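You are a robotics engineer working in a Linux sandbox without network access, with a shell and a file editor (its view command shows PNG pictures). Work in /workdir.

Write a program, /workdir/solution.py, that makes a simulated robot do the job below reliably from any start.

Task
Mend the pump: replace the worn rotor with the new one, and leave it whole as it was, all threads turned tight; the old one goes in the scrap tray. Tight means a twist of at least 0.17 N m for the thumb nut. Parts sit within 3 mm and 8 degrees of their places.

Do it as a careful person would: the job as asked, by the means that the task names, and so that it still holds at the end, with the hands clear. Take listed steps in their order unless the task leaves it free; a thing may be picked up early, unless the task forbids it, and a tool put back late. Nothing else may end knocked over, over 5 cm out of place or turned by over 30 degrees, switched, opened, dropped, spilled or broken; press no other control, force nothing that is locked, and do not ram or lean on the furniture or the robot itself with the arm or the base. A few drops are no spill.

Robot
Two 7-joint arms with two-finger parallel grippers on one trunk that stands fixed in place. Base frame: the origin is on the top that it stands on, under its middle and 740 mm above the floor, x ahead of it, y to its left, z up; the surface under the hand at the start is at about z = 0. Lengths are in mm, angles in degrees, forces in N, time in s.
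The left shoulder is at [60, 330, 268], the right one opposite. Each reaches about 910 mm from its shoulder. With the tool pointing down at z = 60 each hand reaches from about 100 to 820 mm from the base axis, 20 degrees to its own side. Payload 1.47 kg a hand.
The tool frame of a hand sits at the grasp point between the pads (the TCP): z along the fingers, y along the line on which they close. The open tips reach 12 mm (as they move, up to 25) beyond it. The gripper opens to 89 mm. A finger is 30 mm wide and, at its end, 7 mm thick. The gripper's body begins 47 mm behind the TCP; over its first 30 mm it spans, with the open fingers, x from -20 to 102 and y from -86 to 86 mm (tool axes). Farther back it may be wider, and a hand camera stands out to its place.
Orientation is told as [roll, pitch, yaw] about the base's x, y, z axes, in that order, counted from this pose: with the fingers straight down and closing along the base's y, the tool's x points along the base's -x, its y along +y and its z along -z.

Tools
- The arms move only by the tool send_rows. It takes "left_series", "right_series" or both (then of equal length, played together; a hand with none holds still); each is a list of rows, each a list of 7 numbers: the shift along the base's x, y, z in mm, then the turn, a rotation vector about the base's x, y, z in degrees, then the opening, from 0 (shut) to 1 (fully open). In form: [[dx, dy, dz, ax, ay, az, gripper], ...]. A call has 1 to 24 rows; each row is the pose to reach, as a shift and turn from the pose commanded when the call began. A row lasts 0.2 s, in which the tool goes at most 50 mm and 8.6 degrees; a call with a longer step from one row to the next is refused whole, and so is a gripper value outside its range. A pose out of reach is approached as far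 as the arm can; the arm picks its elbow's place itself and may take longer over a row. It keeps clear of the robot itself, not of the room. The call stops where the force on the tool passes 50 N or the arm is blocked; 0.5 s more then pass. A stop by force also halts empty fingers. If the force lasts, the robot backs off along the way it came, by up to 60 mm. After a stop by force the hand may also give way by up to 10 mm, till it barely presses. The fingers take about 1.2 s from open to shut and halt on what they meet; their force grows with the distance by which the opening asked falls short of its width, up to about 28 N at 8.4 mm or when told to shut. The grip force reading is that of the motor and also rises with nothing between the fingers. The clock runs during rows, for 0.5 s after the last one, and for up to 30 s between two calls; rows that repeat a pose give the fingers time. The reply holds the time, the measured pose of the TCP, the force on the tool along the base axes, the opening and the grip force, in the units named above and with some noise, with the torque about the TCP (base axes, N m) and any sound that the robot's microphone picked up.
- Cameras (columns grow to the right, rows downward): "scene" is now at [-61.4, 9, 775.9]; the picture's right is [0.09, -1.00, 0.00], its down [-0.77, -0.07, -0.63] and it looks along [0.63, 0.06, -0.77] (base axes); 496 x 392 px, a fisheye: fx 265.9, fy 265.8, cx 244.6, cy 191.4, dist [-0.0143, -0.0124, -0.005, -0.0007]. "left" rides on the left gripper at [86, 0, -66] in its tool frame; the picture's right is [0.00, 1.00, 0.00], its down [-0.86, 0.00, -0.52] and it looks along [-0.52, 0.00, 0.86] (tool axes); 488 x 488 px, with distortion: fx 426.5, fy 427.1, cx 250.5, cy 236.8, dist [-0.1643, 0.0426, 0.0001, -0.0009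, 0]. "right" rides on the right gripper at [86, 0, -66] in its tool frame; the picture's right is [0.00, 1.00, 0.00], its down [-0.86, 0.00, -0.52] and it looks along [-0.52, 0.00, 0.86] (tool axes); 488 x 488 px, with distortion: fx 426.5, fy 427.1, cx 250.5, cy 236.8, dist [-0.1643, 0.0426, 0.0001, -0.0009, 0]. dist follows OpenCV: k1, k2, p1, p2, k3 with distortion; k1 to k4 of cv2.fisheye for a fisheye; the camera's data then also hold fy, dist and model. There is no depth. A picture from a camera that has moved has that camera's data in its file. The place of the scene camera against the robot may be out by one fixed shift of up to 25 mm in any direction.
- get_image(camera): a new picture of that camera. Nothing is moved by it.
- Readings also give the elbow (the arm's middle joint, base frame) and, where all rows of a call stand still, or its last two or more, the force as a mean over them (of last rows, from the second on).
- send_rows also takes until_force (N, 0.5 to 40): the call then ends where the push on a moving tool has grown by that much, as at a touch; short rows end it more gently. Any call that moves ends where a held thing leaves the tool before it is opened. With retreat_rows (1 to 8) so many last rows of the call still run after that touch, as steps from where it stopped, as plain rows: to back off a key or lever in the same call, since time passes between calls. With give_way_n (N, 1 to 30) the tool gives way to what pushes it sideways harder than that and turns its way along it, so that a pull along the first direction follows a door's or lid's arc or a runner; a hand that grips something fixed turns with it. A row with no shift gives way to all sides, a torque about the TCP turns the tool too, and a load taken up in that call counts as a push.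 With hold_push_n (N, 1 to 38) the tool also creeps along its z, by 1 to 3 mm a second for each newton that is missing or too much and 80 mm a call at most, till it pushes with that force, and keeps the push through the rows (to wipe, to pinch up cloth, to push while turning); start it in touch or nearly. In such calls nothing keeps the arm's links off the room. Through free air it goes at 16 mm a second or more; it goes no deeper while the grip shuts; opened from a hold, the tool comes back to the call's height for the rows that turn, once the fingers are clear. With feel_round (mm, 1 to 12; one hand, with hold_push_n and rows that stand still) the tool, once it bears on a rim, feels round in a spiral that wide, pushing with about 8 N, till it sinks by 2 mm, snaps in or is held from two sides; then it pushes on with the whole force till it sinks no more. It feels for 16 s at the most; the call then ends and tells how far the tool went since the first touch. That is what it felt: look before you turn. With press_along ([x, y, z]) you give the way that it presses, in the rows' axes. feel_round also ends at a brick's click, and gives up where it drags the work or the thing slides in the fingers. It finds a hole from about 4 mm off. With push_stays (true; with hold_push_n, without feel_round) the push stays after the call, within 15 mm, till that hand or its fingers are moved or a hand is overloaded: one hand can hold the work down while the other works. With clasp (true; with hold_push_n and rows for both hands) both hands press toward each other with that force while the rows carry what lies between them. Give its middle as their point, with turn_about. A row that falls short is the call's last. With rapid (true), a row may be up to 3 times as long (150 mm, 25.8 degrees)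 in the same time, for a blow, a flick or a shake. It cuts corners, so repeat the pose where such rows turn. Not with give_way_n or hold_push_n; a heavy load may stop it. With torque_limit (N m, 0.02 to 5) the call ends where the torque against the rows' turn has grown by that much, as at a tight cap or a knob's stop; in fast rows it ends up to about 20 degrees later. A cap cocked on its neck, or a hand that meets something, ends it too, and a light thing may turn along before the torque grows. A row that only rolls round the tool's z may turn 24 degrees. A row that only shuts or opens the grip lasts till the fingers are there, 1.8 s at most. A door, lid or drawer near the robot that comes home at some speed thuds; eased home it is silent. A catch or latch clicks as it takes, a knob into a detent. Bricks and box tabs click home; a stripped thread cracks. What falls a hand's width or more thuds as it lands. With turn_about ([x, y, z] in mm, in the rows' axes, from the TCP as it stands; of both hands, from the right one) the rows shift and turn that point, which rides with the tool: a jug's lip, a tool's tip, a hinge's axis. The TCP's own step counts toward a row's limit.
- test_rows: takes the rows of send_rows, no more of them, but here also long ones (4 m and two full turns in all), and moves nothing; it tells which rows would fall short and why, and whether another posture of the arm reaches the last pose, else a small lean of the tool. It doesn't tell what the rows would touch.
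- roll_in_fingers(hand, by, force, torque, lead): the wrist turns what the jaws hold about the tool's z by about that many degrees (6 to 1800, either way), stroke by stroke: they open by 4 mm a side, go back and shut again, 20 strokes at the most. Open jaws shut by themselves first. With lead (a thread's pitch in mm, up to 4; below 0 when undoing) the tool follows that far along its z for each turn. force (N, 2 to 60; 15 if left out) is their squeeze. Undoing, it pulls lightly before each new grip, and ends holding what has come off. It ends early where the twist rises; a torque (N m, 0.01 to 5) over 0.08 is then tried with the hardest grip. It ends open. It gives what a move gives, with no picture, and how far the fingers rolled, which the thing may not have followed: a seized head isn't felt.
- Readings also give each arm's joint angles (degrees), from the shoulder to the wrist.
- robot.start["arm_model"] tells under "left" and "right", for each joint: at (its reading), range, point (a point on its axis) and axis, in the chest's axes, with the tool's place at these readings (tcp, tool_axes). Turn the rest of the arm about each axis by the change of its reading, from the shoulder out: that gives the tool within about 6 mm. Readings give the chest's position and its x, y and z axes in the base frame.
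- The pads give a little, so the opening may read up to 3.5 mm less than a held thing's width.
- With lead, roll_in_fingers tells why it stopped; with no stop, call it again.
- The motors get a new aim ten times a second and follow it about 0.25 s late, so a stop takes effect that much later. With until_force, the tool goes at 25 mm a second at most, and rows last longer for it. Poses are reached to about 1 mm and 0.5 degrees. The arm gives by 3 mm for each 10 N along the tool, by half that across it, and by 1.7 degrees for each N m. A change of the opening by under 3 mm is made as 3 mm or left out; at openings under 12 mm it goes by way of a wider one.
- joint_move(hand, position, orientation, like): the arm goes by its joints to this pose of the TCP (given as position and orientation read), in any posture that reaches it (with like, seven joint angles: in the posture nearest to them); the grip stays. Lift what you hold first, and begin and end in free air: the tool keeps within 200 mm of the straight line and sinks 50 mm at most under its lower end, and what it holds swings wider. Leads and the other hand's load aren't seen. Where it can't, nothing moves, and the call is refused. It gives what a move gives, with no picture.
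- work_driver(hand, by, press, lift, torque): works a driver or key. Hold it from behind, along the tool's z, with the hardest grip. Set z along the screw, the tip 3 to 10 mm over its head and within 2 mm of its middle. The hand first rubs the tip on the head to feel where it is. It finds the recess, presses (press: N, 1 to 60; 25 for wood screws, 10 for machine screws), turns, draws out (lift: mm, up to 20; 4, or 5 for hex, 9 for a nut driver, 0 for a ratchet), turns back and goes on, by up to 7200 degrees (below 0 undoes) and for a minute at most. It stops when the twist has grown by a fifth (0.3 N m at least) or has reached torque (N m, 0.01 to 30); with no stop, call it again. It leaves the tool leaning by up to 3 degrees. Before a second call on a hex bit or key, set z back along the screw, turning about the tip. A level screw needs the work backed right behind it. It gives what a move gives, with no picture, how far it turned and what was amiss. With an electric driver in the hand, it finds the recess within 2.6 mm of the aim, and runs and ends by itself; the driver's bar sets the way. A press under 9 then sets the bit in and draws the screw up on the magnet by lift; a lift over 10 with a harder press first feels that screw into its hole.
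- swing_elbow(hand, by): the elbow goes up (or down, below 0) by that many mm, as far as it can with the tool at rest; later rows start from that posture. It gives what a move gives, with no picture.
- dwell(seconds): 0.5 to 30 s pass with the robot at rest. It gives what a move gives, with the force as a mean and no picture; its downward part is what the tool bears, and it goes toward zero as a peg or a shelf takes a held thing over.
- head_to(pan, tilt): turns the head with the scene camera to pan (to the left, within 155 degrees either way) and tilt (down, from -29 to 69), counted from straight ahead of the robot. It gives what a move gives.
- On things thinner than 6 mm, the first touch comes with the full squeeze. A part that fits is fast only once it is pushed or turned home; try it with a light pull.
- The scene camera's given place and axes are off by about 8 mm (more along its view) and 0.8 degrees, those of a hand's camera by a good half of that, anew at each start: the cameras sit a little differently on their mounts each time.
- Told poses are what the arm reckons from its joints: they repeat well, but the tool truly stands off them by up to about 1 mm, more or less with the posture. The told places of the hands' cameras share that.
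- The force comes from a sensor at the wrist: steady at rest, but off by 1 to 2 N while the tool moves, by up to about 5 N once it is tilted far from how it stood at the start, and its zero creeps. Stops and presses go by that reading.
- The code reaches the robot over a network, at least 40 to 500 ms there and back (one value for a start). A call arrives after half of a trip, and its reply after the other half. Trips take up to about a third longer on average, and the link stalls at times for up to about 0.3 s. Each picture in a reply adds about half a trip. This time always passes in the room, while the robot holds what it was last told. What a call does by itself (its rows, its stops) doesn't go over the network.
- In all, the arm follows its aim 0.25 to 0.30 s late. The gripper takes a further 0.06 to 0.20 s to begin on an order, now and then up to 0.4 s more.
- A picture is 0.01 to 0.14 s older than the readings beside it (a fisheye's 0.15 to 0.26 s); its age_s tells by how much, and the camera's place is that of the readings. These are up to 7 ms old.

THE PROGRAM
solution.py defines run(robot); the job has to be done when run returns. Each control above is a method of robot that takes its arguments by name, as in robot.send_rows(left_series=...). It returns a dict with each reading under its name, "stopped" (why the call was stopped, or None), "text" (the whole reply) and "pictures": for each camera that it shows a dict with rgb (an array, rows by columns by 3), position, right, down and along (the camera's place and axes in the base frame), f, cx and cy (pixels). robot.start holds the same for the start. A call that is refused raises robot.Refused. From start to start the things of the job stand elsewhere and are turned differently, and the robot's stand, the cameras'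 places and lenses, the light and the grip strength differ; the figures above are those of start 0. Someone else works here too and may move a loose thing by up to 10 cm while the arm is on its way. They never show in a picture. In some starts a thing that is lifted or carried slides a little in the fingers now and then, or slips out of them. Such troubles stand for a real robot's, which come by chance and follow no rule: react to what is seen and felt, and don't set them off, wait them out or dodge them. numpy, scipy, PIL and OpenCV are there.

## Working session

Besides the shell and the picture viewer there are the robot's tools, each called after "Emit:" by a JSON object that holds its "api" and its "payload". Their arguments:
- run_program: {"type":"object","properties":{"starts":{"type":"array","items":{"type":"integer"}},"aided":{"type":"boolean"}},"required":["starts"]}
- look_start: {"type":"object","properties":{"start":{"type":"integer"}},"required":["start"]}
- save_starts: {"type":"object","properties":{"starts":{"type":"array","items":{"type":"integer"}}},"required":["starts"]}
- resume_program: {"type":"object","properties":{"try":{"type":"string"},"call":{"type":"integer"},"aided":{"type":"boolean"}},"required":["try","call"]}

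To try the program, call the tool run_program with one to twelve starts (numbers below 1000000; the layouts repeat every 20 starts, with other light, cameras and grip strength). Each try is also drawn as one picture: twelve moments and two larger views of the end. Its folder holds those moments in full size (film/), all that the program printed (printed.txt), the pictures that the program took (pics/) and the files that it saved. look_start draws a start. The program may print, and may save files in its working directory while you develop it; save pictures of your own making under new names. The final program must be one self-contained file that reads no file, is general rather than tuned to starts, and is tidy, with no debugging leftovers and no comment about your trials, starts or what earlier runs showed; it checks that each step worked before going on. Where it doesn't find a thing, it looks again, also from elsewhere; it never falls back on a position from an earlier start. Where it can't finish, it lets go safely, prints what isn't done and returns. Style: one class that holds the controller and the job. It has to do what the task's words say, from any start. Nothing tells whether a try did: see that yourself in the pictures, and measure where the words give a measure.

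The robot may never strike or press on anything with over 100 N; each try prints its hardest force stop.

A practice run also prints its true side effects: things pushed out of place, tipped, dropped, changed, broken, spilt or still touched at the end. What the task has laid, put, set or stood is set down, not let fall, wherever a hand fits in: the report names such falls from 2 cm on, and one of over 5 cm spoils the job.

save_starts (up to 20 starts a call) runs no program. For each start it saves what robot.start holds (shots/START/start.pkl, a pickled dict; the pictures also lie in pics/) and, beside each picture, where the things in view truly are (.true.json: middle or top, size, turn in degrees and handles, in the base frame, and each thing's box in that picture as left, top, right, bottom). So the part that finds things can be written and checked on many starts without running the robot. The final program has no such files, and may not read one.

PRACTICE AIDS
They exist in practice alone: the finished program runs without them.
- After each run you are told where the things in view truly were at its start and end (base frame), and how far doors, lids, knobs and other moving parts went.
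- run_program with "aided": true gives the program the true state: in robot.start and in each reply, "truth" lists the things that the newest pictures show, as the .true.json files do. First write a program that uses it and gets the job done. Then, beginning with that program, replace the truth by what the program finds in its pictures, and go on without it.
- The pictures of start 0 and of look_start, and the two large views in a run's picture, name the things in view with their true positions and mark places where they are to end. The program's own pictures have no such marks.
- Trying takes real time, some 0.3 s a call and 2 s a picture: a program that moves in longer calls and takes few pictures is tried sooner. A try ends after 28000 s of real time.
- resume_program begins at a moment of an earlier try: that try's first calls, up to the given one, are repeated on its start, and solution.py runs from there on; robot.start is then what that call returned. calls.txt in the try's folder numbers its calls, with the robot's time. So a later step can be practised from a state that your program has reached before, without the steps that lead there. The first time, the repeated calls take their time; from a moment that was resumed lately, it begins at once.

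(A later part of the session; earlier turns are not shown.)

View /workdir/dev/a.png

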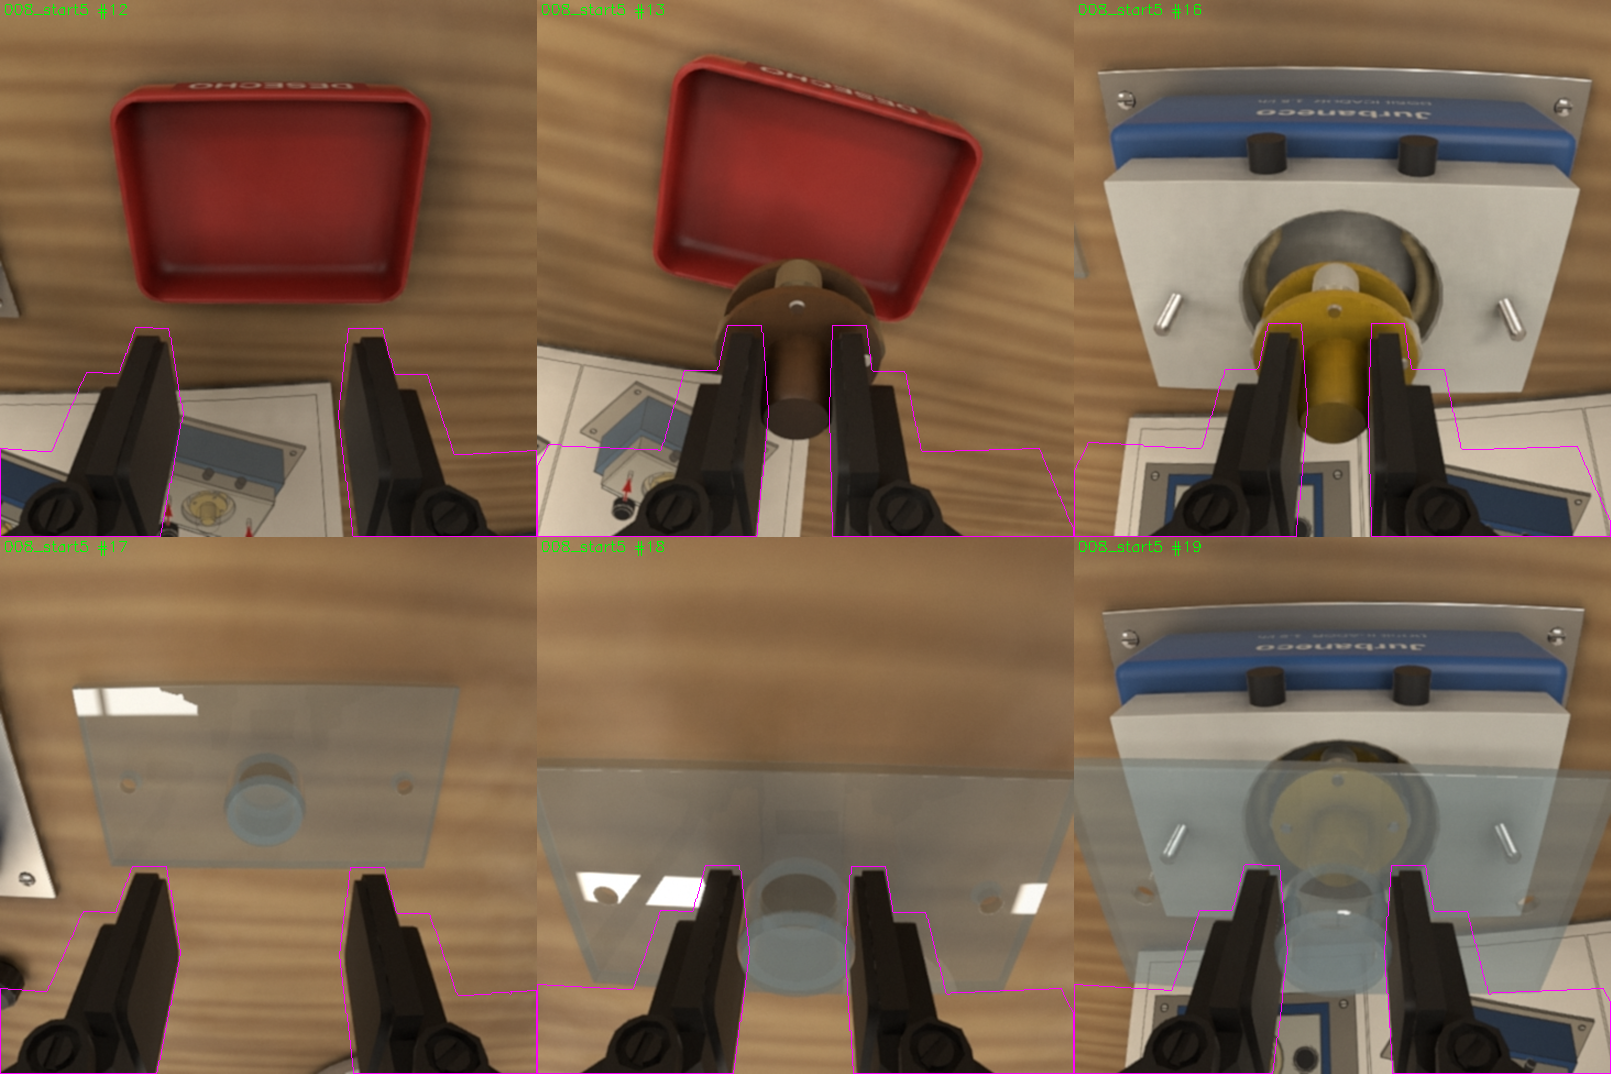

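```bash
cd /workdir; ls; wc -l dev/*.py; cat dev/core.py
```

```text
__pycache__
dev
pics
runs
shots
solution.py
start0
   76 dev/base.py
  864 dev/core.py
   46 dev/dims1.py
   56 dev/dims2.py
   23 dev/e1.py
   16 dev/e2.py
   46 dev/e3.py
   27 dev/e4.py
  100 dev/e5.py
   53 dev/hook.py
   18 dev/mont.py
   31 dev/off.py
    7 dev/show.py
   18 dev/t1.py
   13 dev/t2.py
  104 dev/vis.py
 1498 total
"""Mends the pump: nuts and cover off, worn rotor to the tray, new rotor in, all back on.

Lengths are in mm, angles in degrees, and a pose is a 4 x 4 matrix in the base frame.
A part's own frame lies at the middle of its foot. A hand's frame lies at the TCP; with the
fingers down its z points up, the jaws close along its y and the camera is on its -x side.
"""
import cv2
import numpy as np
from numpy.linalg import inv, norm
from scipy.spatial import cKDTree
from scipy.spatial.transform import Rotation

SIDE = {'right': -1, 'left': 1}
SHOULDER = (60, 330)    # the left one, seen from above
REACH = (215, 670)      # good distances from a shoulder, with the fingers down
BENCH = (70, -540), (660, 540)
OPEN, LOOSE = 0.5, 0.4  # openings: to take a part, to go round a nut
CRUISE = 150            # TCP height at which a held part clears the pump
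CALL_BUDGET = 1500

STUD_Y = 52             # the studs stand this far to either side of the shaft
ROTOR_Z, COVER_Z, NUT_Z, THREAD_Z = 56, 74, 79, 84      # heights of the parts' feet on the pump
TRAY_FLOOR = 4
THREAD_PITCH = 0.8
STROKE = 264            # wrist turn of one stroke on a nut

# grip: TCP height over the foot; width: between the pads; period: turn that leaves it the same
NUT = dict(kind='nut', half=(12.5, 12.5), height=19, grip=28.5, width=24.6, period=0)
COVER = dict(kind='cover', half=(39, 66), height=25, grip=33, width=28.2, period=180)
ROTOR = dict(kind='rotor', half=(23, 23), height=36, grip=45, width=17.9, period=90)
PARTS = {'right nut': NUT, 'left nut': NUT, 'cover': COVER, 'new rotor': ROTOR,
         'worn rotor': dict(ROTOR, kind='worn'),
         'tray': dict(kind='tray', half=(50, 65), height=28, grip=90, period=180)}

# Plan of the half open gripper in the hand's frame: x from, x to, half width, underside.
GRIPPER = ((-15, 15, 36, -26), (-16, 16, 54, 8), (-102, 20, 62, 47), (-102, 50, 55, 75))


class PumpRepair:
    """The controller and the job."""

    def __init__(self, robot):
        self.robot = robot
        self.state = robot.start
        self.calls = 0
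        self.aim = {}           # per hand: x, y, z, yaw (not wrapped), pitch
        self.sent = {}          # per hand: the pose that the arm was last told
        self.grip = {hand: 1.0 for hand in SIDE}
        self.mount = {camera: np.eye(4) for camera in ('left', 'right', 'scene')}
        self.pump = {}          # the pump's pose as each camera sees it
        self.where = {}         # last known pose of each part
        self.fitted = {'right nut', 'left nut', 'cover', 'worn rotor'}
        self.tall = np.zeros((0, 3))    # points on the leaflet and other things to keep off
        self.hand = None        # the hand at work; the other one is parked
        self.held = None        # name of the part in it
        self.hold = None        # that part's pose in the hand's frame
        for hand in SIDE:
            self.resync(hand, 0)

    # ---------------------------------------------------------------- geometry

    @staticmethod
    def pose(x=0, y=0, z=0, yaw=0, pitch=0, roll=0):
        pose = np.eye(4)
        pose[:3, :3] = Rotation.from_euler('xyz', [roll, pitch, yaw], degrees=True).as_matrix()
        pose[:3, 3] = x, y, z
        return pose

    @staticmethod
    def apply(pose, points):
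        return points @ pose[:3, :3].T + pose[:3, 3]

    @staticmethod
    def yaw_of(pose):
        return np.degrees(np.arctan2(-pose[0, 1], pose[1, 1]))

    @staticmethod
    def wrap(angle, near=0, period=360):
        return near + (angle - near + period / 2) % period - period / 2

    @staticmethod
    def solid(*rings, x=0, y=0, corners=40):
        """Corners of a round, convex body given by (radius, height) rings."""
        angle = np.linspace(0, 2 * np.pi, corners, endpoint=False)
        return np.vstack([np.c_[x + r * np.cos(angle), y + r * np.sin(angle), np.full(corners, z)]
                          for r, z in rings])

    @staticmethod
    def box(half_x, half_y, low, high):
        return np.array([[x, y, z] for x in (-half_x, half_x) for y in (-half_y, half_y)
                         for z in (low, high)], float)

    def shape(self, kind):
        """A thing as convex bodies: name -> (corners, colour channel, sign, bodies hiding it).

        The sign tells whether the channel is higher inside the outline than outside it.
        A body without a channel only hides others.
        """
        solid, box = self.solid, self.box
        nut = solid((12.26, 4.15), (12.26, 15.4), (9.18, 19))
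        if kind == 'nut':
            return {'nut': (nut, 'light', -1, ())}
        if kind == 'tray':
            return {'tray': (box(48, 63, 0, 28), 'red', 1, ())}
        if kind == 'cover':
            return {'plate': (box(38.6, 65.9, 0, 5), 'blue', 1, ('neck',)),
                    'neck': (solid((14, 5), (14, 25)), None, 0, ()),
                    'knob': (solid((13.9, 20.8), (11.6, 25)), 'blue', 1, ())}
        if kind in ('rotor', 'worn', 'scrap'):
            channel, sign = {'rotor': 'blue', 'worn': 'light', 'scrap': 'red'}[kind], -1
            shape = {'stem': (solid((8.93, 16.3), (8.93, 33.3), (7.6, 36)), channel, sign,
                              ('disc', 'foot')),
                     'disc': (solid((21.8, 14.3), (21.8, 16.3)), channel, sign, ('stem', 'foot')),
                     'foot': (solid((21.8, 0), (21.8, 2)), channel, sign, ('stem', 'disc'))}
            for x, y in ((17.5, 0), (0, 17.5), (-17.5, 0), (0, -17.5)):
                shape[x, y] = (solid((1.85, 16.3), x=x, y=y, corners=12), 'blue', 1, ('stem',))
            return shape
        nuts = {name: (nut + self.seat_of(name)[:3, 3], 'light', -1, ())
                for name in ('right nut', 'left nut') if name in self.fitted}
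        return {'plate': (box(59.3, 99.65, 0, 3), 'blue', 1, ('body', 'head', *nuts)),
                'rim': (solid((31.7, COVER_Z)), 'light', -1, ('knob', *nuts)),
                'body': (box(48, 74, 2, 56), None, 0, ()),
                'head': (box(40, 67, 54, NUT_Z), None, 0, ()),
                'knob': (solid((14, NUT_Z), (14, 99)), None, 0, ()), **nuts}

    def seat_of(self, name):
        """Where a part belongs, in the pump's frame."""
        if PARTS[name] is NUT:
            return self.pose(0, SIDE[name.split()[0]] * STUD_Y, NUT_Z)
        return self.pose(z=COVER_Z if name == 'cover' else ROTOR_Z)

    # ------------------------------------------------------------------ vision

    def take(self, camera):
        """A new picture, with colours relative to the bench's wood and the fingers masked."""
        view = dict(self.call('get_image', camera=camera)['pictures'][camera])
        axes = np.array([view['right'], view['down'], view['along']]).T
        view['told'] = self.pose(*view['position'])
        view['told'][:3, :3] = Rotation.from_matrix(axes).as_matrix()
        view['eye'] = inv(view['told'] @ self.mount[camera])
        rgb = cv2.GaussianBlur(view['rgb'].astype(np.float32), (0, 0), 0.8) + 1
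        r, g, b = cv2.split(rgb)
        wood = (r > 1.12 * g) & (r < 1.55 * g) & (b > 0.45 * g) & (b < 0.82 * g) & (g > 40)
        tone = np.median(rgb[wood], axis=0) if wood.sum() > 500 else (150, 112, 72)
        view['colour'] = rgb / np.float32(tone)
        r, g, b = cv2.split(view['colour'])
        view.update(light=(r + 2 * g + b) / 4, blue=b - g, red=r - g, free=np.ones_like(g))
        if camera in SIDE:
            view['hand'] = self.measured(camera)
            for finger in self.fingers(self.state[camera + '_width']):
                pixels = self.project(view, self.apply(view['eye'] @ view['hand'], finger))
                cv2.fillConvexPoly(view['free'], cv2.convexHull(np.int32(pixels)), 0)
        return view

    def fingers(self, width):
        """Boxes round the two fingers, in the hand's frame."""
        tip = -np.interp(width, [13, 31, 44, 67, 89], [25.2, 24.7, 23.5, 19.3, 12])
        return [self.box(15.5, thick / 2 + 0.6, tip + low, tip + 65)
                + [0, side * (width + thick) / 2, 0]
                for side in (-1, 1) for thick, low in ((7, -0.6), (14, 15), (36, 36))]

    @staticmethod
    def project(view, points):
        """Pixels of points that are given in the camera's frame."""
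        xy = points[..., :2] / np.maximum(points[..., 2:], 1)
        r2, k = (xy ** 2).sum(-1, keepdims=True), view['dist']
        if view['model'] == 'fisheye':
            r = np.sqrt(r2) + 1e-9
            a = np.arctan(r)
            xy = xy * a * (1 + k[0] * a ** 2 + k[1] * a ** 4 + k[2] * a ** 6 + k[3] * a ** 8) / r
        else:
            skew = np.array([k[3], k[2]])
            xy = (xy * (1 + k[0] * r2 + k[1] * r2 ** 2 + k[4] * r2 ** 3 + 2 * (xy @ skew)[..., None])
                  + r2 * skew)
        return np.clip(xy * [view['f'], view['fy']] + [view['cx'], view['cy']], -5000, 5000)

    @staticmethod
    def sample(image, pixels):
        """The image's values at a 2-D array of pixels; zero outside of it."""
        return cv2.remap(image, np.float32(pixels), None, cv2.INTER_LINEAR)

    def overhead(self, view, z, low, high, cell):
        """The picture laid on a level plane: the cells' places and a mask for each colour."""
        places = np.moveaxis(np.mgrid[low[0]:high[0]:cell, low[1]:high[1]:cell], 0, -1)
        pixels = self.project(view, self.apply(view['eye'], np.insert(places, 2, z, axis=2)))
        seen = self.sample(view['free'], pixels) > 0.99
        r, g, b = cv2.split(self.sample(view['colour'], pixels) + 1e-6)
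        warm, cool, light = r / g, b / g, (r + 2 * g + b) / 4
        masks = {'wood': (abs(warm - 1) < 0.14) & (abs(cool - 1) < 0.2),
                 'white': (cool > 1.2) & (light > 1.15),
                 'tray': warm > 1.6,
                 'rotor': (cool < 0.62) & (warm < 1.3) & (light > 0.3),
                 'worn': (light < 0.75) & (warm > 1.05) & (warm < 1.6),
                 'cover': (cool > 1.13) & (cool < 2) & (light > 0.6),
                 'nut': (light < 0.55) & (warm < 1.05) & (cool > 1) & (cool < 2.6)}
        masks['other'] = ~masks['wood']
        blue = cv2.blur(np.float32((cool > 2.4 * warm) & seen), (int(220 / cell),) * 2)
        masks['pump'] = masks['other'] & (blue > 0.015)
        return places, {name: np.float32(mask & seen) for name, mask in masks.items()}

    def patches(self, view, kind, low, high, count=3):
        """Places where a patch of the thing's colour and size stands out, the best first."""
        z, inner, outer = {'pump': (35, 80, 125), 'tray': (14, 55, 90), 'cover': (5, 45, 85),
                           'rotor': (14, 20, 34), 'worn': (14, 20, 34), 'nut': (12, 11, 22)}[kind]
        cell = max(2, inner / 12)
        places, masks = self.overhead(view, z, low, high, cell)
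        reach = int(1.25 * outer / cell)
        distance = cell * norm(np.mgrid[-reach:reach + 1, -reach:reach + 1], axis=0)
        disc, ring = distance < inner, (distance > outer) & (distance < 1.25 * outer)

        def mean(mask, kernel):
            return cv2.filter2D(mask, -1, kernel / kernel.sum(), borderType=cv2.BORDER_CONSTANT)

        score = mean(masks[kind], disc) * (1 - 0.8 * mean(masks['other'], ring))
        found = []
        while len(found) < count and score.max() > 0.1:
            place = places[np.unravel_index(score.argmax(), score.shape)]
            distance = norm(places - place, axis=2)
            found.append(places[(distance < inner) & (score > 0.9 * score.max())].mean(0))
            score[distance < 2.3 * inner] = 0
        return found

    def outline(self, view, pose, shape):
        """The visible outline of a shape whose pose is given in the camera's frame.

        Per body: its points, their pixels and outward normals, its channel and its sign.
        """
        hulls = {}
        for name, (corners, *_) in shape.items():
            points = self.apply(pose, corners)
            flat = view['f'] * points[:, :2] / np.maximum(points[:, 2:], 1)
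            order = cv2.convexHull(np.float32(flat), returnPoints=False).ravel()
            sides = np.roll(flat[order], -1, axis=0) - flat[order]
            hulls[name] = corners[order], flat[order], sides, norm(sides, axis=1) + 1e-9
        outline = []
        for name, (_, channel, sign, hiders) in shape.items():
            if channel is None:
                continue
            corners, flat, sides, lengths = hulls[name]
            ends = np.cumsum(lengths)
            along = np.linspace(0, ends[-1], int(np.clip(ends[-1] / 4, 10, 160)), endpoint=False)
            side = np.searchsorted(ends, along)
            share = (1 - (ends[side] - along) / lengths[side])[:, None]
            edge = (np.roll(corners, -1, axis=0) - corners)[side]
            points = corners[side] + share * edge
            pixels = self.project(view, self.apply(pose, points))
            tangent = self.project(view, self.apply(pose, points + 0.01 * edge)) - pixels
            normals = tangent[:, ::-1] * [1, -1] / (norm(tangent, axis=1, keepdims=True) + 1e-12)
            across = pixels[:, None] + np.array([[-3], [3]]) * normals[:, None]
            shown = self.sample(view['free'], across).min(1) > 0.99
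            own = flat[side] + share * sides[side]
            for hider in hiders:
                _, starts, walls, spans = hulls[hider]
                outward = walls[:, ::-1] * [1, -1] / spans[:, None]
                shown &= ((own[:, None] - starts) * outward).sum(2).max(1) > 3
            if shown.any():
                outline.append((points[shown], pixels[shown], normals[shown], channel, sign))
        return outline

    def search(self, view, shape, poses, radius, step):
        """Of these poses, each shifted all over a level square, the one that fits best."""
        shifts = np.mgrid[-radius:radius + 0.1:step, -radius:radius + 0.1:step, 0:1].reshape(3, -1).T
        moved = shifts @ view['eye'][:3, :3].T
        best, best_score = poses[0], -np.inf
        for pose in poses:
            seen_as = view['eye'] @ pose
            gap = max(2.0, 0.7 * step * view['f'] / max(seen_as[2, 3], 50))
            score = np.zeros(len(shifts))
            for points, _, normals, channel, sign in self.outline(view, seen_as, shape):
                pixels = self.project(view, self.apply(seen_as, points) + moved[:, None])
                inside, outside = (self.sample(view[channel], pixels + way * gap * normals)
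                                   for way in (-1, 1))
                score += np.clip(sign * (inside - outside), -0.2, 0.2).sum(1)
            if score.max() > best_score:
                best, best_score = self.pose(*shifts[score.argmax()]) @ pose, score.max()
< truncated lines 301-559 >
...  for place in self.patches(view, 'pump', *BENCH)]
            pose, quality = max(found, key=lambda item: item[1], default=(None, 0))
            if quality > 0.52:
                self.pump['scene'] = self.pose(*pose[:2, 3], 0, self.wrap(self.yaw_of(pose), 0, 180))
                return view
        raise RuntimeError('the pump is not in sight')

    def calibrate(self, hand):
        """Views the pump from all round, to find it and how the camera sits on the hand."""
        self.use(hand)
        guess = self.pump.get('right', self.pump['scene'])
        self.travel(guess[:2, 3], self.bearing(guess[:2, 3]) + SIDE[hand] * 55, 235, 1.0)
        views = [self.take(hand)]
        guess, quality = self.match(views[0], 'pump', guess, 57, 3, 12)
        if quality < 0.3:
            raise RuntimeError(f'the {hand} camera does not find the pump')
        shape, values = self.shape('pump'), np.zeros(9)

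        def placed(v):
            return guess @ self.pose(v[6], v[7], 0, v[8])

        def poses(v):
            return [inv(view['told'] @ self.pose(*v[:6])) @ placed(v) for view in views]

        for y, swing, z in ((-45, 55, 150), (0, 145, 160), (45, 235, 150), (0, 315, 160)):
            xy = self.apply(placed(values), np.array([0, y, 0]))[:2]
            self.travel(xy, self.bearing(xy) + SIDE[hand] * swing, z)
            views.append(self.take(hand))
            values, quality = self.fit(views, shape, poses, (8, 8, 8, 1, 1, 1, 10, 10, 3), values,
                                       (28, 20, 14, 8, 5, 3, 2))
        if quality < 0.55:
            raise RuntimeError(f'the views of the {hand} camera do not agree')
        self.mount[hand], self.pump[hand] = self.pose(*values[:6]), placed(values)

    def map_bench(self, view):
        """Notes the large things on the bench, such as the leaflet, as obstacles."""
        cell = 4
        places, masks = self.overhead(view, 0, (0, -680), (800, 680), cell)
        pixels = self.project(view, self.apply(view['eye'], np.insert(places, 2, 0, axis=2)))
        shadow = np.zeros_like(view['free'])
        pump = np.vstack([self.box(70, 110, 0, 3), self.box(48, 75, 0, 100)])
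        corners = self.project(view, self.apply(view['eye'] @ self.pump['right'], pump))
        cv2.fillConvexPoly(shadow, cv2.convexHull(np.int32(corners)), 1)
        large = masks['other'] * (self.sample(shadow, pixels) < 0.5)
        large *= 1 - cv2.dilate(masks['tray'], np.ones((5, 5)))
        large = cv2.morphologyEx(np.uint8(large), cv2.MORPH_OPEN, np.ones((15, 15), np.uint8))
        depth = cell * cv2.distanceTransform(large, cv2.DIST_L2, 3)
        points = np.dstack([places, np.minimum(20 + 4 * depth, 280)])[::2, ::2]
        self.tall = points[large[::2, ::2] > 0]

    def prepare(self):
        for hand in SIDE:
            self.park(hand)
        view = self.find_pump()
        for hand in ('left', 'right'):
            self.calibrate(hand)
        view['eye'] = view['eye'] @ self.pump['scene'] @ inv(self.pump['right'])
        self.map_bench(view)
        for name in ('tray', 'new rotor'):
            for place in self.patches(view, PARTS[name]['kind'], *BENCH, count=1):
                self.where[name] = self.pose(*place)

    def sight(self, name, near, radius):
        """The part's pose, if the working hand's camera sees it standing near a place."""
        part, view = PARTS[name], self.take(self.hand)
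        wide = (24, 3) if part['period'] == 180 else (9, 1.5)
        found = [self.match(view, part['kind'], self.pose(*place), *wide, part['period'])
                 for place in self.patches(view, part['kind'], near - radius, near + radius)]
        found = [pose for pose, quality in found if quality > 0.45]
        return min(found, key=lambda pose: norm(pose[:2, 3] - near), default=None)

    def likely_places(self, name):
        """Where to look for a part: where it was, then where the scene camera suggests."""
        if name in self.where:
            yield self.where[name][:2, 3]
        for pan in (0, 15):
            self.call('head_to', pan=pan, tilt=62)
            yield from self.patches(self.survey(), PARTS[name]['kind'], *BENCH, count=4)

    def locate(self, name):
        """Finds a loose part and ends right over it, with a hand that also reaches the pump."""
        part = PARTS[name]
        for xy in self.likely_places(name):
            square, close = self.yaw_of(self.where.get(name, np.eye(4))), True
            for _ in range(4):
                self.use(self.hand_for(xy, self.pump['right'][:2, 3]))
                yaw, _ = self.stance(xy, part['grip'], self.obstacles(name), square, part['period'])
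                self.travel(xy, yaw, part['grip'] + 60 if close else 240, OPEN if close else 1.0)
                pose = self.sight(name, xy, 170)
                if pose is None:
                    if not close:
                        break
                    close = False
                    continue
                self.where[name] = pose
                if close and norm(pose[:2, 3] - xy) < 10:
                    return pose
                xy, square, close = pose[:2, 3], self.yaw_of(pose), True
        raise RuntimeError(f'the {name} is not to be found')

    # ---------------------------------------------------------------- handling

    def check_hold(self):
        if self.held and abs(self.reading('width') - PARTS[self.held]['width']) > 5:
            name, self.held = self.held, None
            self.where[name] = self.pose(*self.aim[self.hand][:2])
            raise RuntimeError(f'the {name} is not in the fingers')

    def grasp(self, name, pose):
        """Comes down on a part that stands at this pose and takes it."""
        part, xy = PARTS[name], pose[:2, 3]
        z = pose[2, 3] + part['grip']
        yaw, _ = self.stance(xy, z, self.obstacles(name), self.yaw_of(pose), part['period'])
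        self.travel(xy, yaw, z + 35, OPEN)
        if not self.move(z=z, step=5, until_force=6):
            raise RuntimeError(f'the fingers met something on the way to the {name}')
        self.close_on(name, pose)

    def close_on(self, name, pose):
        self.move(grip=0)
        self.held, self.hold = name, inv(self.measured(self.hand)) @ pose
        self.hold[1, 3] = 0
        self.check_hold()

    def release(self):
        name, self.held = self.held, None
        pose = self.measured(self.hand) @ self.hold
        self.where[name] = self.pose(*pose[:3, 3], self.yaw_of(pose))
        self.move(grip=OPEN)

    def lift(self, by):
        """Draws the held part straight up and off whatever it sits on."""
        if not self.move(z=self.aim[self.hand][2] + by, step=5, until_force=15):
            raise RuntimeError(f'the {self.held} does not come free')

    def foot(self):
        return (self.measured(self.hand) @ self.hold)[2, 3]

    def set_down(self, xy, yaw, floor=0):
        """Stands the held part on a level surface, by touch."""
        z = floor - self.hold[2, 3]
        self.travel(xy, yaw, z + 42)
        touched = not self.move(z=z - 10, step=3, until_force=3)
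        if not touched or self.foot() > floor + 14:
            raise RuntimeError(f'the {self.held} did not come to stand where it should')
        self.release()
        self.go(z=z + 60)

    def in_hand(self, spread):
        """Measures anew how the held part lies in the fingers."""
        view = self.take(self.hand)
        pads = self.pose(z=-17)
        seen = view['eye'] @ view['hand'] @ pads
        values, quality = self.fit([view], self.shape(PARTS[self.held]['kind']),
                                   lambda v: [seen @ self.pose(*v) @ inv(pads) @ self.hold], spread)
        return pads @ self.pose(*values) @ inv(pads) @ self.hold, quality

    def pick(self, name):
        self.grasp(name, self.locate(name))
        self.hold, _ = self.in_hand((2, 0.3, 0.01, 3, 0.01))

    def insert(self, z, above):
        """Lowers the held part on to its seat on the pump, whose height is z."""
        name, hand = self.held, self.hand
        goal = self.pump[hand] @ self.seat_of(name)
        goal[2, 3] = z
        square = self.yaw_of(goal) - self.yaw_of(self.hold)
        yaw, _ = self.stance(goal[:2, 3], z + PARTS[name]['grip'], self.obstacles(name),
                             square, PARTS[name]['period'], strict=True)
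        tcp = goal[:3, 3] - self.pose(yaw=yaw)[:3, :3] @ self.hold[:3, 3]
        self.travel(tcp[:2], yaw, tcp[2] + above)
        self.in_hand((2, 0.3, 3, 3, 5))
        for attempt in range(3):
            self.move(z=tcp[2] - 6, step=3, until_force=9)
            if self.foot() < z + 2:
                return
            self.call('send_rows', **{hand + '_series': [[0, 0, 0, 0, 0, 0, 0]] * 2},
                      hold_push_n=10, feel_round=3)
            self.resync(hand, yaw)
            if self.foot() < z + 2:
                return
            self.go(z=tcp[2] + above)
            self.go(tcp[:2], yaw=yaw)
        raise RuntimeError(f'the {name} does not go on to its seat')

    # ----------------------------------------------------------------- threads

    def stroke_ends(self, xy):
        """The two yaws between which the wrist works a nut: clockwise end, other end."""
        middle = self.bearing(xy) + SIDE[self.hand] * 180
        return middle - STROKE / 2, middle + STROKE / 2

    def is_caught(self):
        """Whether the gripped nut resists a light pull."""
        z = self.aim[self.hand][2]
        caught = not self.move(z=z + 3.5, step=1.5, until_force=5)
        if caught:
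            self.move(z=z)
        return caught

    def unscrew(self, name):
        seat = self.pump[self.hand] @ self.seat_of(name)
        xy, z = seat[:2, 3], NUT_Z + NUT['grip']
        first, last = self.stroke_ends(xy)
        self.travel(xy, self.stance(xy, z, self.obstacles())[0], grip=LOOSE)
        self.roll(first)
        if not self.move(z=z, step=5, until_force=6):
            raise RuntimeError(f'the fingers met something on the way to the {name}')
        for stroke in range(16):
            z = min(z + THREAD_PITCH * STROKE / 360, THREAD_Z + NUT['grip'] + 0.5)
            self.roll(last, z=z, grip=0)
            if self.reading('width') < NUT['width'] - 5:
                raise RuntimeError(f'the {name} is not in the fingers')
            if z > THREAD_Z + NUT['grip'] and not self.is_caught():
                self.held, self.hold = name, self.pose(z=-NUT['grip'])
                return
            self.roll(first, xy=xy, grip=LOOSE)
        raise RuntimeError(f'the {name} does not come off')

    def screw_on(self, name):
        """Runs a nut that sits on its stud down the thread, and tightens it."""
        xy = (self.pump[self.hand] @ self.seat_of(name))[:2, 3]
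        z = THREAD_Z + NUT['grip']
        last, first = self.stroke_ends(xy)
        for stroke in range(16):
            self.move(xy, z, grip=LOOSE)
            self.roll(first)
            z = max(z - THREAD_PITCH * STROKE / 360, NUT_Z + NUT['grip'])
            ran = self.roll(last, z=z, grip=0, torque_limit=0.15)
            if self.reading('width') < NUT['width'] - 5:
                raise RuntimeError(f'the {name} is not in the fingers')
            if not ran and self.tighten(xy, first):
                return
        raise RuntimeError(f'the {name} does not come tight')

    def tighten(self, xy, first):
        self.move(xy, grip=LOOSE)
        self.roll(first)
        self.move(grip=0)
        twists = []
        for turned in range(10, 91, 10):
            self.move(yaw=first - turned, turn=5)
            self.call('dwell', seconds=0.5)
            twists.append(self.reading('moment')[2])
        self.move(grip=LOOSE)
        return np.mean(sorted(twists)[-4:]) > 0.2

    # --------------------------------------------------------------------- job

    def take_off(self, name):
        """Takes a nut or the cover off the pump and stands it on the bench."""
        if name in self.fitted:
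            self.use(self.hand_for(self.pump['right'][:2, 3]))
            if name == 'cover':
                self.grasp(name, self.pump[self.hand] @ self.seat_of(name))
            else:
                self.unscrew(name)
            self.fitted.discard(name)
            self.lift(26)
        else:
            self.pick(name)
        self.set_down(*self.free_spot(name))

    def scrap(self, name):
        tray = self.locate('tray')
        if name in self.fitted:
            self.grasp(name, self.pump[self.hand] @ self.seat_of(name))
            self.fitted.discard(name)
            self.lift(36)
        else:
            self.pick(name)
        xy = tray[:2, 3]
        yaw, _ = self.stance(xy, TRAY_FLOOR + ROTOR['grip'], self.obstacles(name, 'tray'))
        self.travel(xy, yaw)
        tray = self.sight('tray', xy, 170)
        if tray is None:
            raise RuntimeError('the tray is no longer there')
        self.where['tray'] = tray
        self.set_down(tray[:2, 3], yaw, TRAY_FLOOR)

    def put_on(self, name):
        self.pick(name)
        if PARTS[name] is NUT:
            self.insert(THREAD_Z, 16)
        else:
            self.insert(self.seat_of(name)[2, 3], 28)
        self.release()
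        self.fitted.add(name)
        if PARTS[name] is NUT:
            self.screw_on(name)
        self.go(z=CRUISE)

    def free_hand(self):
        """After a mishap: stands what is held on the bench and lifts the hand clear."""
        if self.held:
            self.set_down(*self.free_spot(self.held))
        if self.hand:
            self.move(grip=max(OPEN, self.grip[self.hand]))
            self.move(z=max(CRUISE, self.aim[self.hand][2]))

    def run(self):
        steps = [('find the pump and the parts', self.prepare),
                 ('take the right nut off', self.take_off, 'right nut'),
                 ('take the left nut off', self.take_off, 'left nut'),
                 ('take the cover off', self.take_off, 'cover'),
                 ('put the worn rotor in the tray', self.scrap, 'worn rotor'),
                 ('put the new rotor in', self.put_on, 'new rotor'),
                 ('put the cover on', self.put_on, 'cover'),
                 ('screw the right nut on', self.put_on, 'right nut'),
                 ('screw the left nut on', self.put_on, 'left nut')]
        failures = 0
        while steps and failures < 4:
            text, step, *arguments = steps[0]
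            try:
                if failures:
                    self.free_hand()
                step(*arguments)
                steps, failures = steps[1:], 0
            except (RuntimeError, self.robot.Refused) as trouble:
                print(f'Could not {text}: {trouble}.')
                failures += 1
            except TimeoutError:
                break
        self.free_hand()
        if self.hand:
            self.park(self.hand)
        print('Not done: ' + ', '.join(step[0] for step in steps) if steps else 'The pump is mended.')


def run(robot):
    PumpRepair(robot).run()
```

```bash
cd /workdir; cat dev/hook.py dev/build.sh dev/off.py dev/show.py
```

```text
# ======================= development only =======================
import time as _time, pickle as _pickle, traceback as _tb
np.set_printoptions(suppress=True, linewidth=200, precision=2)
def _f(v, n=1): return '[' + ' '.join(('%.' + str(n) + 'f') % x for x in np.ravel(v)) + ']'
def _p(T):
    return 'None' if T is None else _f([*T[:3, 3], *Rotation.from_matrix(T[:3, :3]).as_euler('xyz', degrees=True)[::-1]])
class Dev(PumpRepair):
    WALL = 2400
    def __init__(s, robot):
        s.t0 = _time.time(); s.pics = []; s.truth = None; s.log = open('log.txt', 'w')
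        super().__init__(robot)
    def say(s, *a, top=False):
        print('%4d %6.1f' % (s.calls, s.state['time_s']), *a, file=s.log, flush=True)
        if top: print('%4d %6.1f' % (s.calls, s.state['time_s']), *a)
    def call(s, control, **kw):
        if _time.time() - s.t0 > s.WALL or s.calls > 1700: raise SystemError('watchdog')
        r = super().call(control, **kw)
        if control == 'get_image':
            c = kw['camera']; p = dict(r['pictures'][c]); p['png'] = cv2.imencode('.png', p.pop('rgb')[:, :, ::-1])[1]
            if c != 'scene': p.update(tcp=s.state[c + '_position'], ori=s.state[c + '_orientation'], width=s.state[c + '_width'])
            p.update(cam=c, truth=r.get('truth'), mount=s.mount[c], pump=dict(s.pump), fitted=set(s.fitted), held=s.held, hold=s.hold, where=dict(s.where), call=s.calls)
            s.pics.append(p); s.truth = r.get('truth')
            s.say('PIC', len(s.pics) - 1, c, '; '.join('%s %s y%.0f t%.0f' % (x['name'], _f([*x['centre'][:2], x['foot_top_z'][0]], 0), x['yaw'], x['tilt']) for x in (s.truth or []) if 'centre' in x and x['name'] != 'leaflet'))
        else:
            h = s.hand or 'right'; S = s.state
            extra = [l for l in r['text'].split('\n') if l and not l.startswith(('left', 'right', 'chest', 'head', 'time_s'))]
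            s.say(control, h[0], {k: v for k, v in kw.items() if 'series' not in k and k not in ('hand', 'like', 'position', 'orientation')} or '', 'p', _f(S[h + '_position']), 'o', _f(S[h + '_orientation']), 'F', _f(S[h + '_contact_force']), 'M', _f(S[h + '_moment'], 2), 'w', S[h + '_width'], 'g', S[h + '_gripper_force'], 'j', _f(S[h + '_joint angles'], 0), ' | '.join(x[:200] for x in extra).replace("the force on the tool changed by as much as was asked; the commanded pose now lies on the row's line, as far along as the tool got", 'TOUCH'))
            odd = [x for x in extra if 'as much as was asked' not in x and 'torque grew' not in x]
            if odd and control != 'dwell': s.say('  !!', control, ' | '.join(odd)[:300], top=True)
        return r
    def match(s, view, kind, *a, **k):
        P, q = super().match(view, kind, *a, **k); s.say('   match', kind, _p(P), 'q %.2f' % q); return P, q
    def fit(s, *a, **k):
        v, q = super().fit(*a, **k); s.lastq = q; return v, q
    def calibrate(s, hand):
        super().calibrate(hand); s.say('CAL', hand, 'mount', _p(s.mount[hand]), 'pump', _p(s.pump[hand]), 'q %.2f' % s.lastq, top=True)
    def in_hand(s, *a, **k):
        H, q = super().in_hand(*a, **k); s.say('HOLD', s.held, _p(s.hold), '->', _p(H), 'q %.2f' % q, 'world', _p(s.measured(s.hand) @ H), top=True); return H, q
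    def run(s):
        try: super().run()
        except BaseException: _tb.print_exc(); print(_tb.format_exc()); s.say(_tb.format_exc())
        s.say('END wall %.0f' % (_time.time() - s.t0), top=True)
        _pickle.dump(s.pics, open('pics.pkl', 'wb'))
def _trace(name):
    def f(s, *a, **k):
        s.say('>>', name, *[_p(x) if getattr(x, 'shape', 0) == (4, 4) else x for x in a]); return getattr(PumpRepair, name)(s, *a, **k)
    setattr(Dev, name, f)
for _n in TRACE: 
    if hasattr(PumpRepair, _n): _trace(_n)
def run(robot):
    Dev(robot).run()
#!/bin/bash
cd /workdir
{ cat dev/core.py; echo; echo "TRACE='take_off scrap put_on locate grasp set_down insert unscrew screw_on tighten free_hand survey park pick'.split()"; cat dev/hook.py; for f in "$@"; do cat $f; done; } > solution.py
python3 -c "import solution"
import sys, pickle, numpy as np, cv2, json, glob
sys.path.insert(0,'/workdir/dev')
np.set_printoptions(suppress=True,linewidth=200,precision=2)
import importlib
core=importlib.import_module('core')
class Off(core.PumpRepair):
    def __init__(s):
        s.mount={c:np.eye(4) for c in ('left','right','scene')}
        s.fitted={'right nut','left nut','cover','worn rotor'}; s.pump={}; s.where={}; s.held=None
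    def call(s,k,camera=None): return {'pictures':{camera:s.pic}}
    def measured(s,h): return s.pose(*s.pic['tcp'],*s.pic['ori'][::-1])
    def load(s,p,cam):
        if isinstance(p,str): p=pickle.load(open(p,'rb'))
        if 'png' in p: p=dict(p,rgb=cv2.imdecode(p['png'],1)[:,:,::-1])
        s.pic=p; s.state={cam+'_width':p.get('width',89)}
        return s.take(cam)
    def draw(s,v,items=(),sc=1.0):
        im=v['rgb'][:,:,::-1].copy()
        im=cv2.resize(im,None,fx=sc,fy=sc,interpolation=cv2.INTER_CUBIC)
        f=cv2.resize(v['free'],None,fx=sc,fy=sc)
        cs,_=cv2.findContours(np.uint8(f<0.5),cv2.RETR_EXTERNAL,cv2.CHAIN_APPROX_NONE); cv2.drawContours(im,cs,-1,(255,0,255),1)
        for shape,pose in items:
            if isinstance(shape,str): shape=s.shape(shape)
            for _,px,*_ in s.outline(v,v['eye']@pose,shape):
                for p in px: cv2.circle(im,tuple(int(round(c)) for c in (p+.5)*sc-.5),1,(0,255,0),-1)
        return im
def grid(ims,cols):
    H=max(i.shape[0] for i in ims); W=max(i.shape[1] for i in ims)
    ims=[cv2.copyMakeBorder(i,0,H-i.shape[0],0,W-i.shape[1],0) for i in ims]
    while len(ims)%cols: ims.append(ims[0]*0)
    return np.vstack([np.hstack(ims[i:i+cols]) for i in range(0,len(ims),cols)])
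from off import *
# show.py run idx... : draws pictures with the true parts' outlines (calibrated mount)
o=Off(); P=pickle.load(open(f'/workdir/runs/{sys.argv[1]}/pics.pkl','rb')); ims=[]
sc=float(sys.argv[2]); cols=int(sys.argv[3])
for i in sys.argv[4:]:
    p=P[int(i)]; o.mount[p['cam']]=p['mount']; v=o.load(p,p['cam']); im=o.draw(v,[],sc); cv2.putText(im,f'{sys.argv[1]} #{i}',(3,14),0,0.5,(0,255,0),1); ims.append(im)
cv2.imwrite('/workdir/dev/a.png',grid(ims,cols))
```

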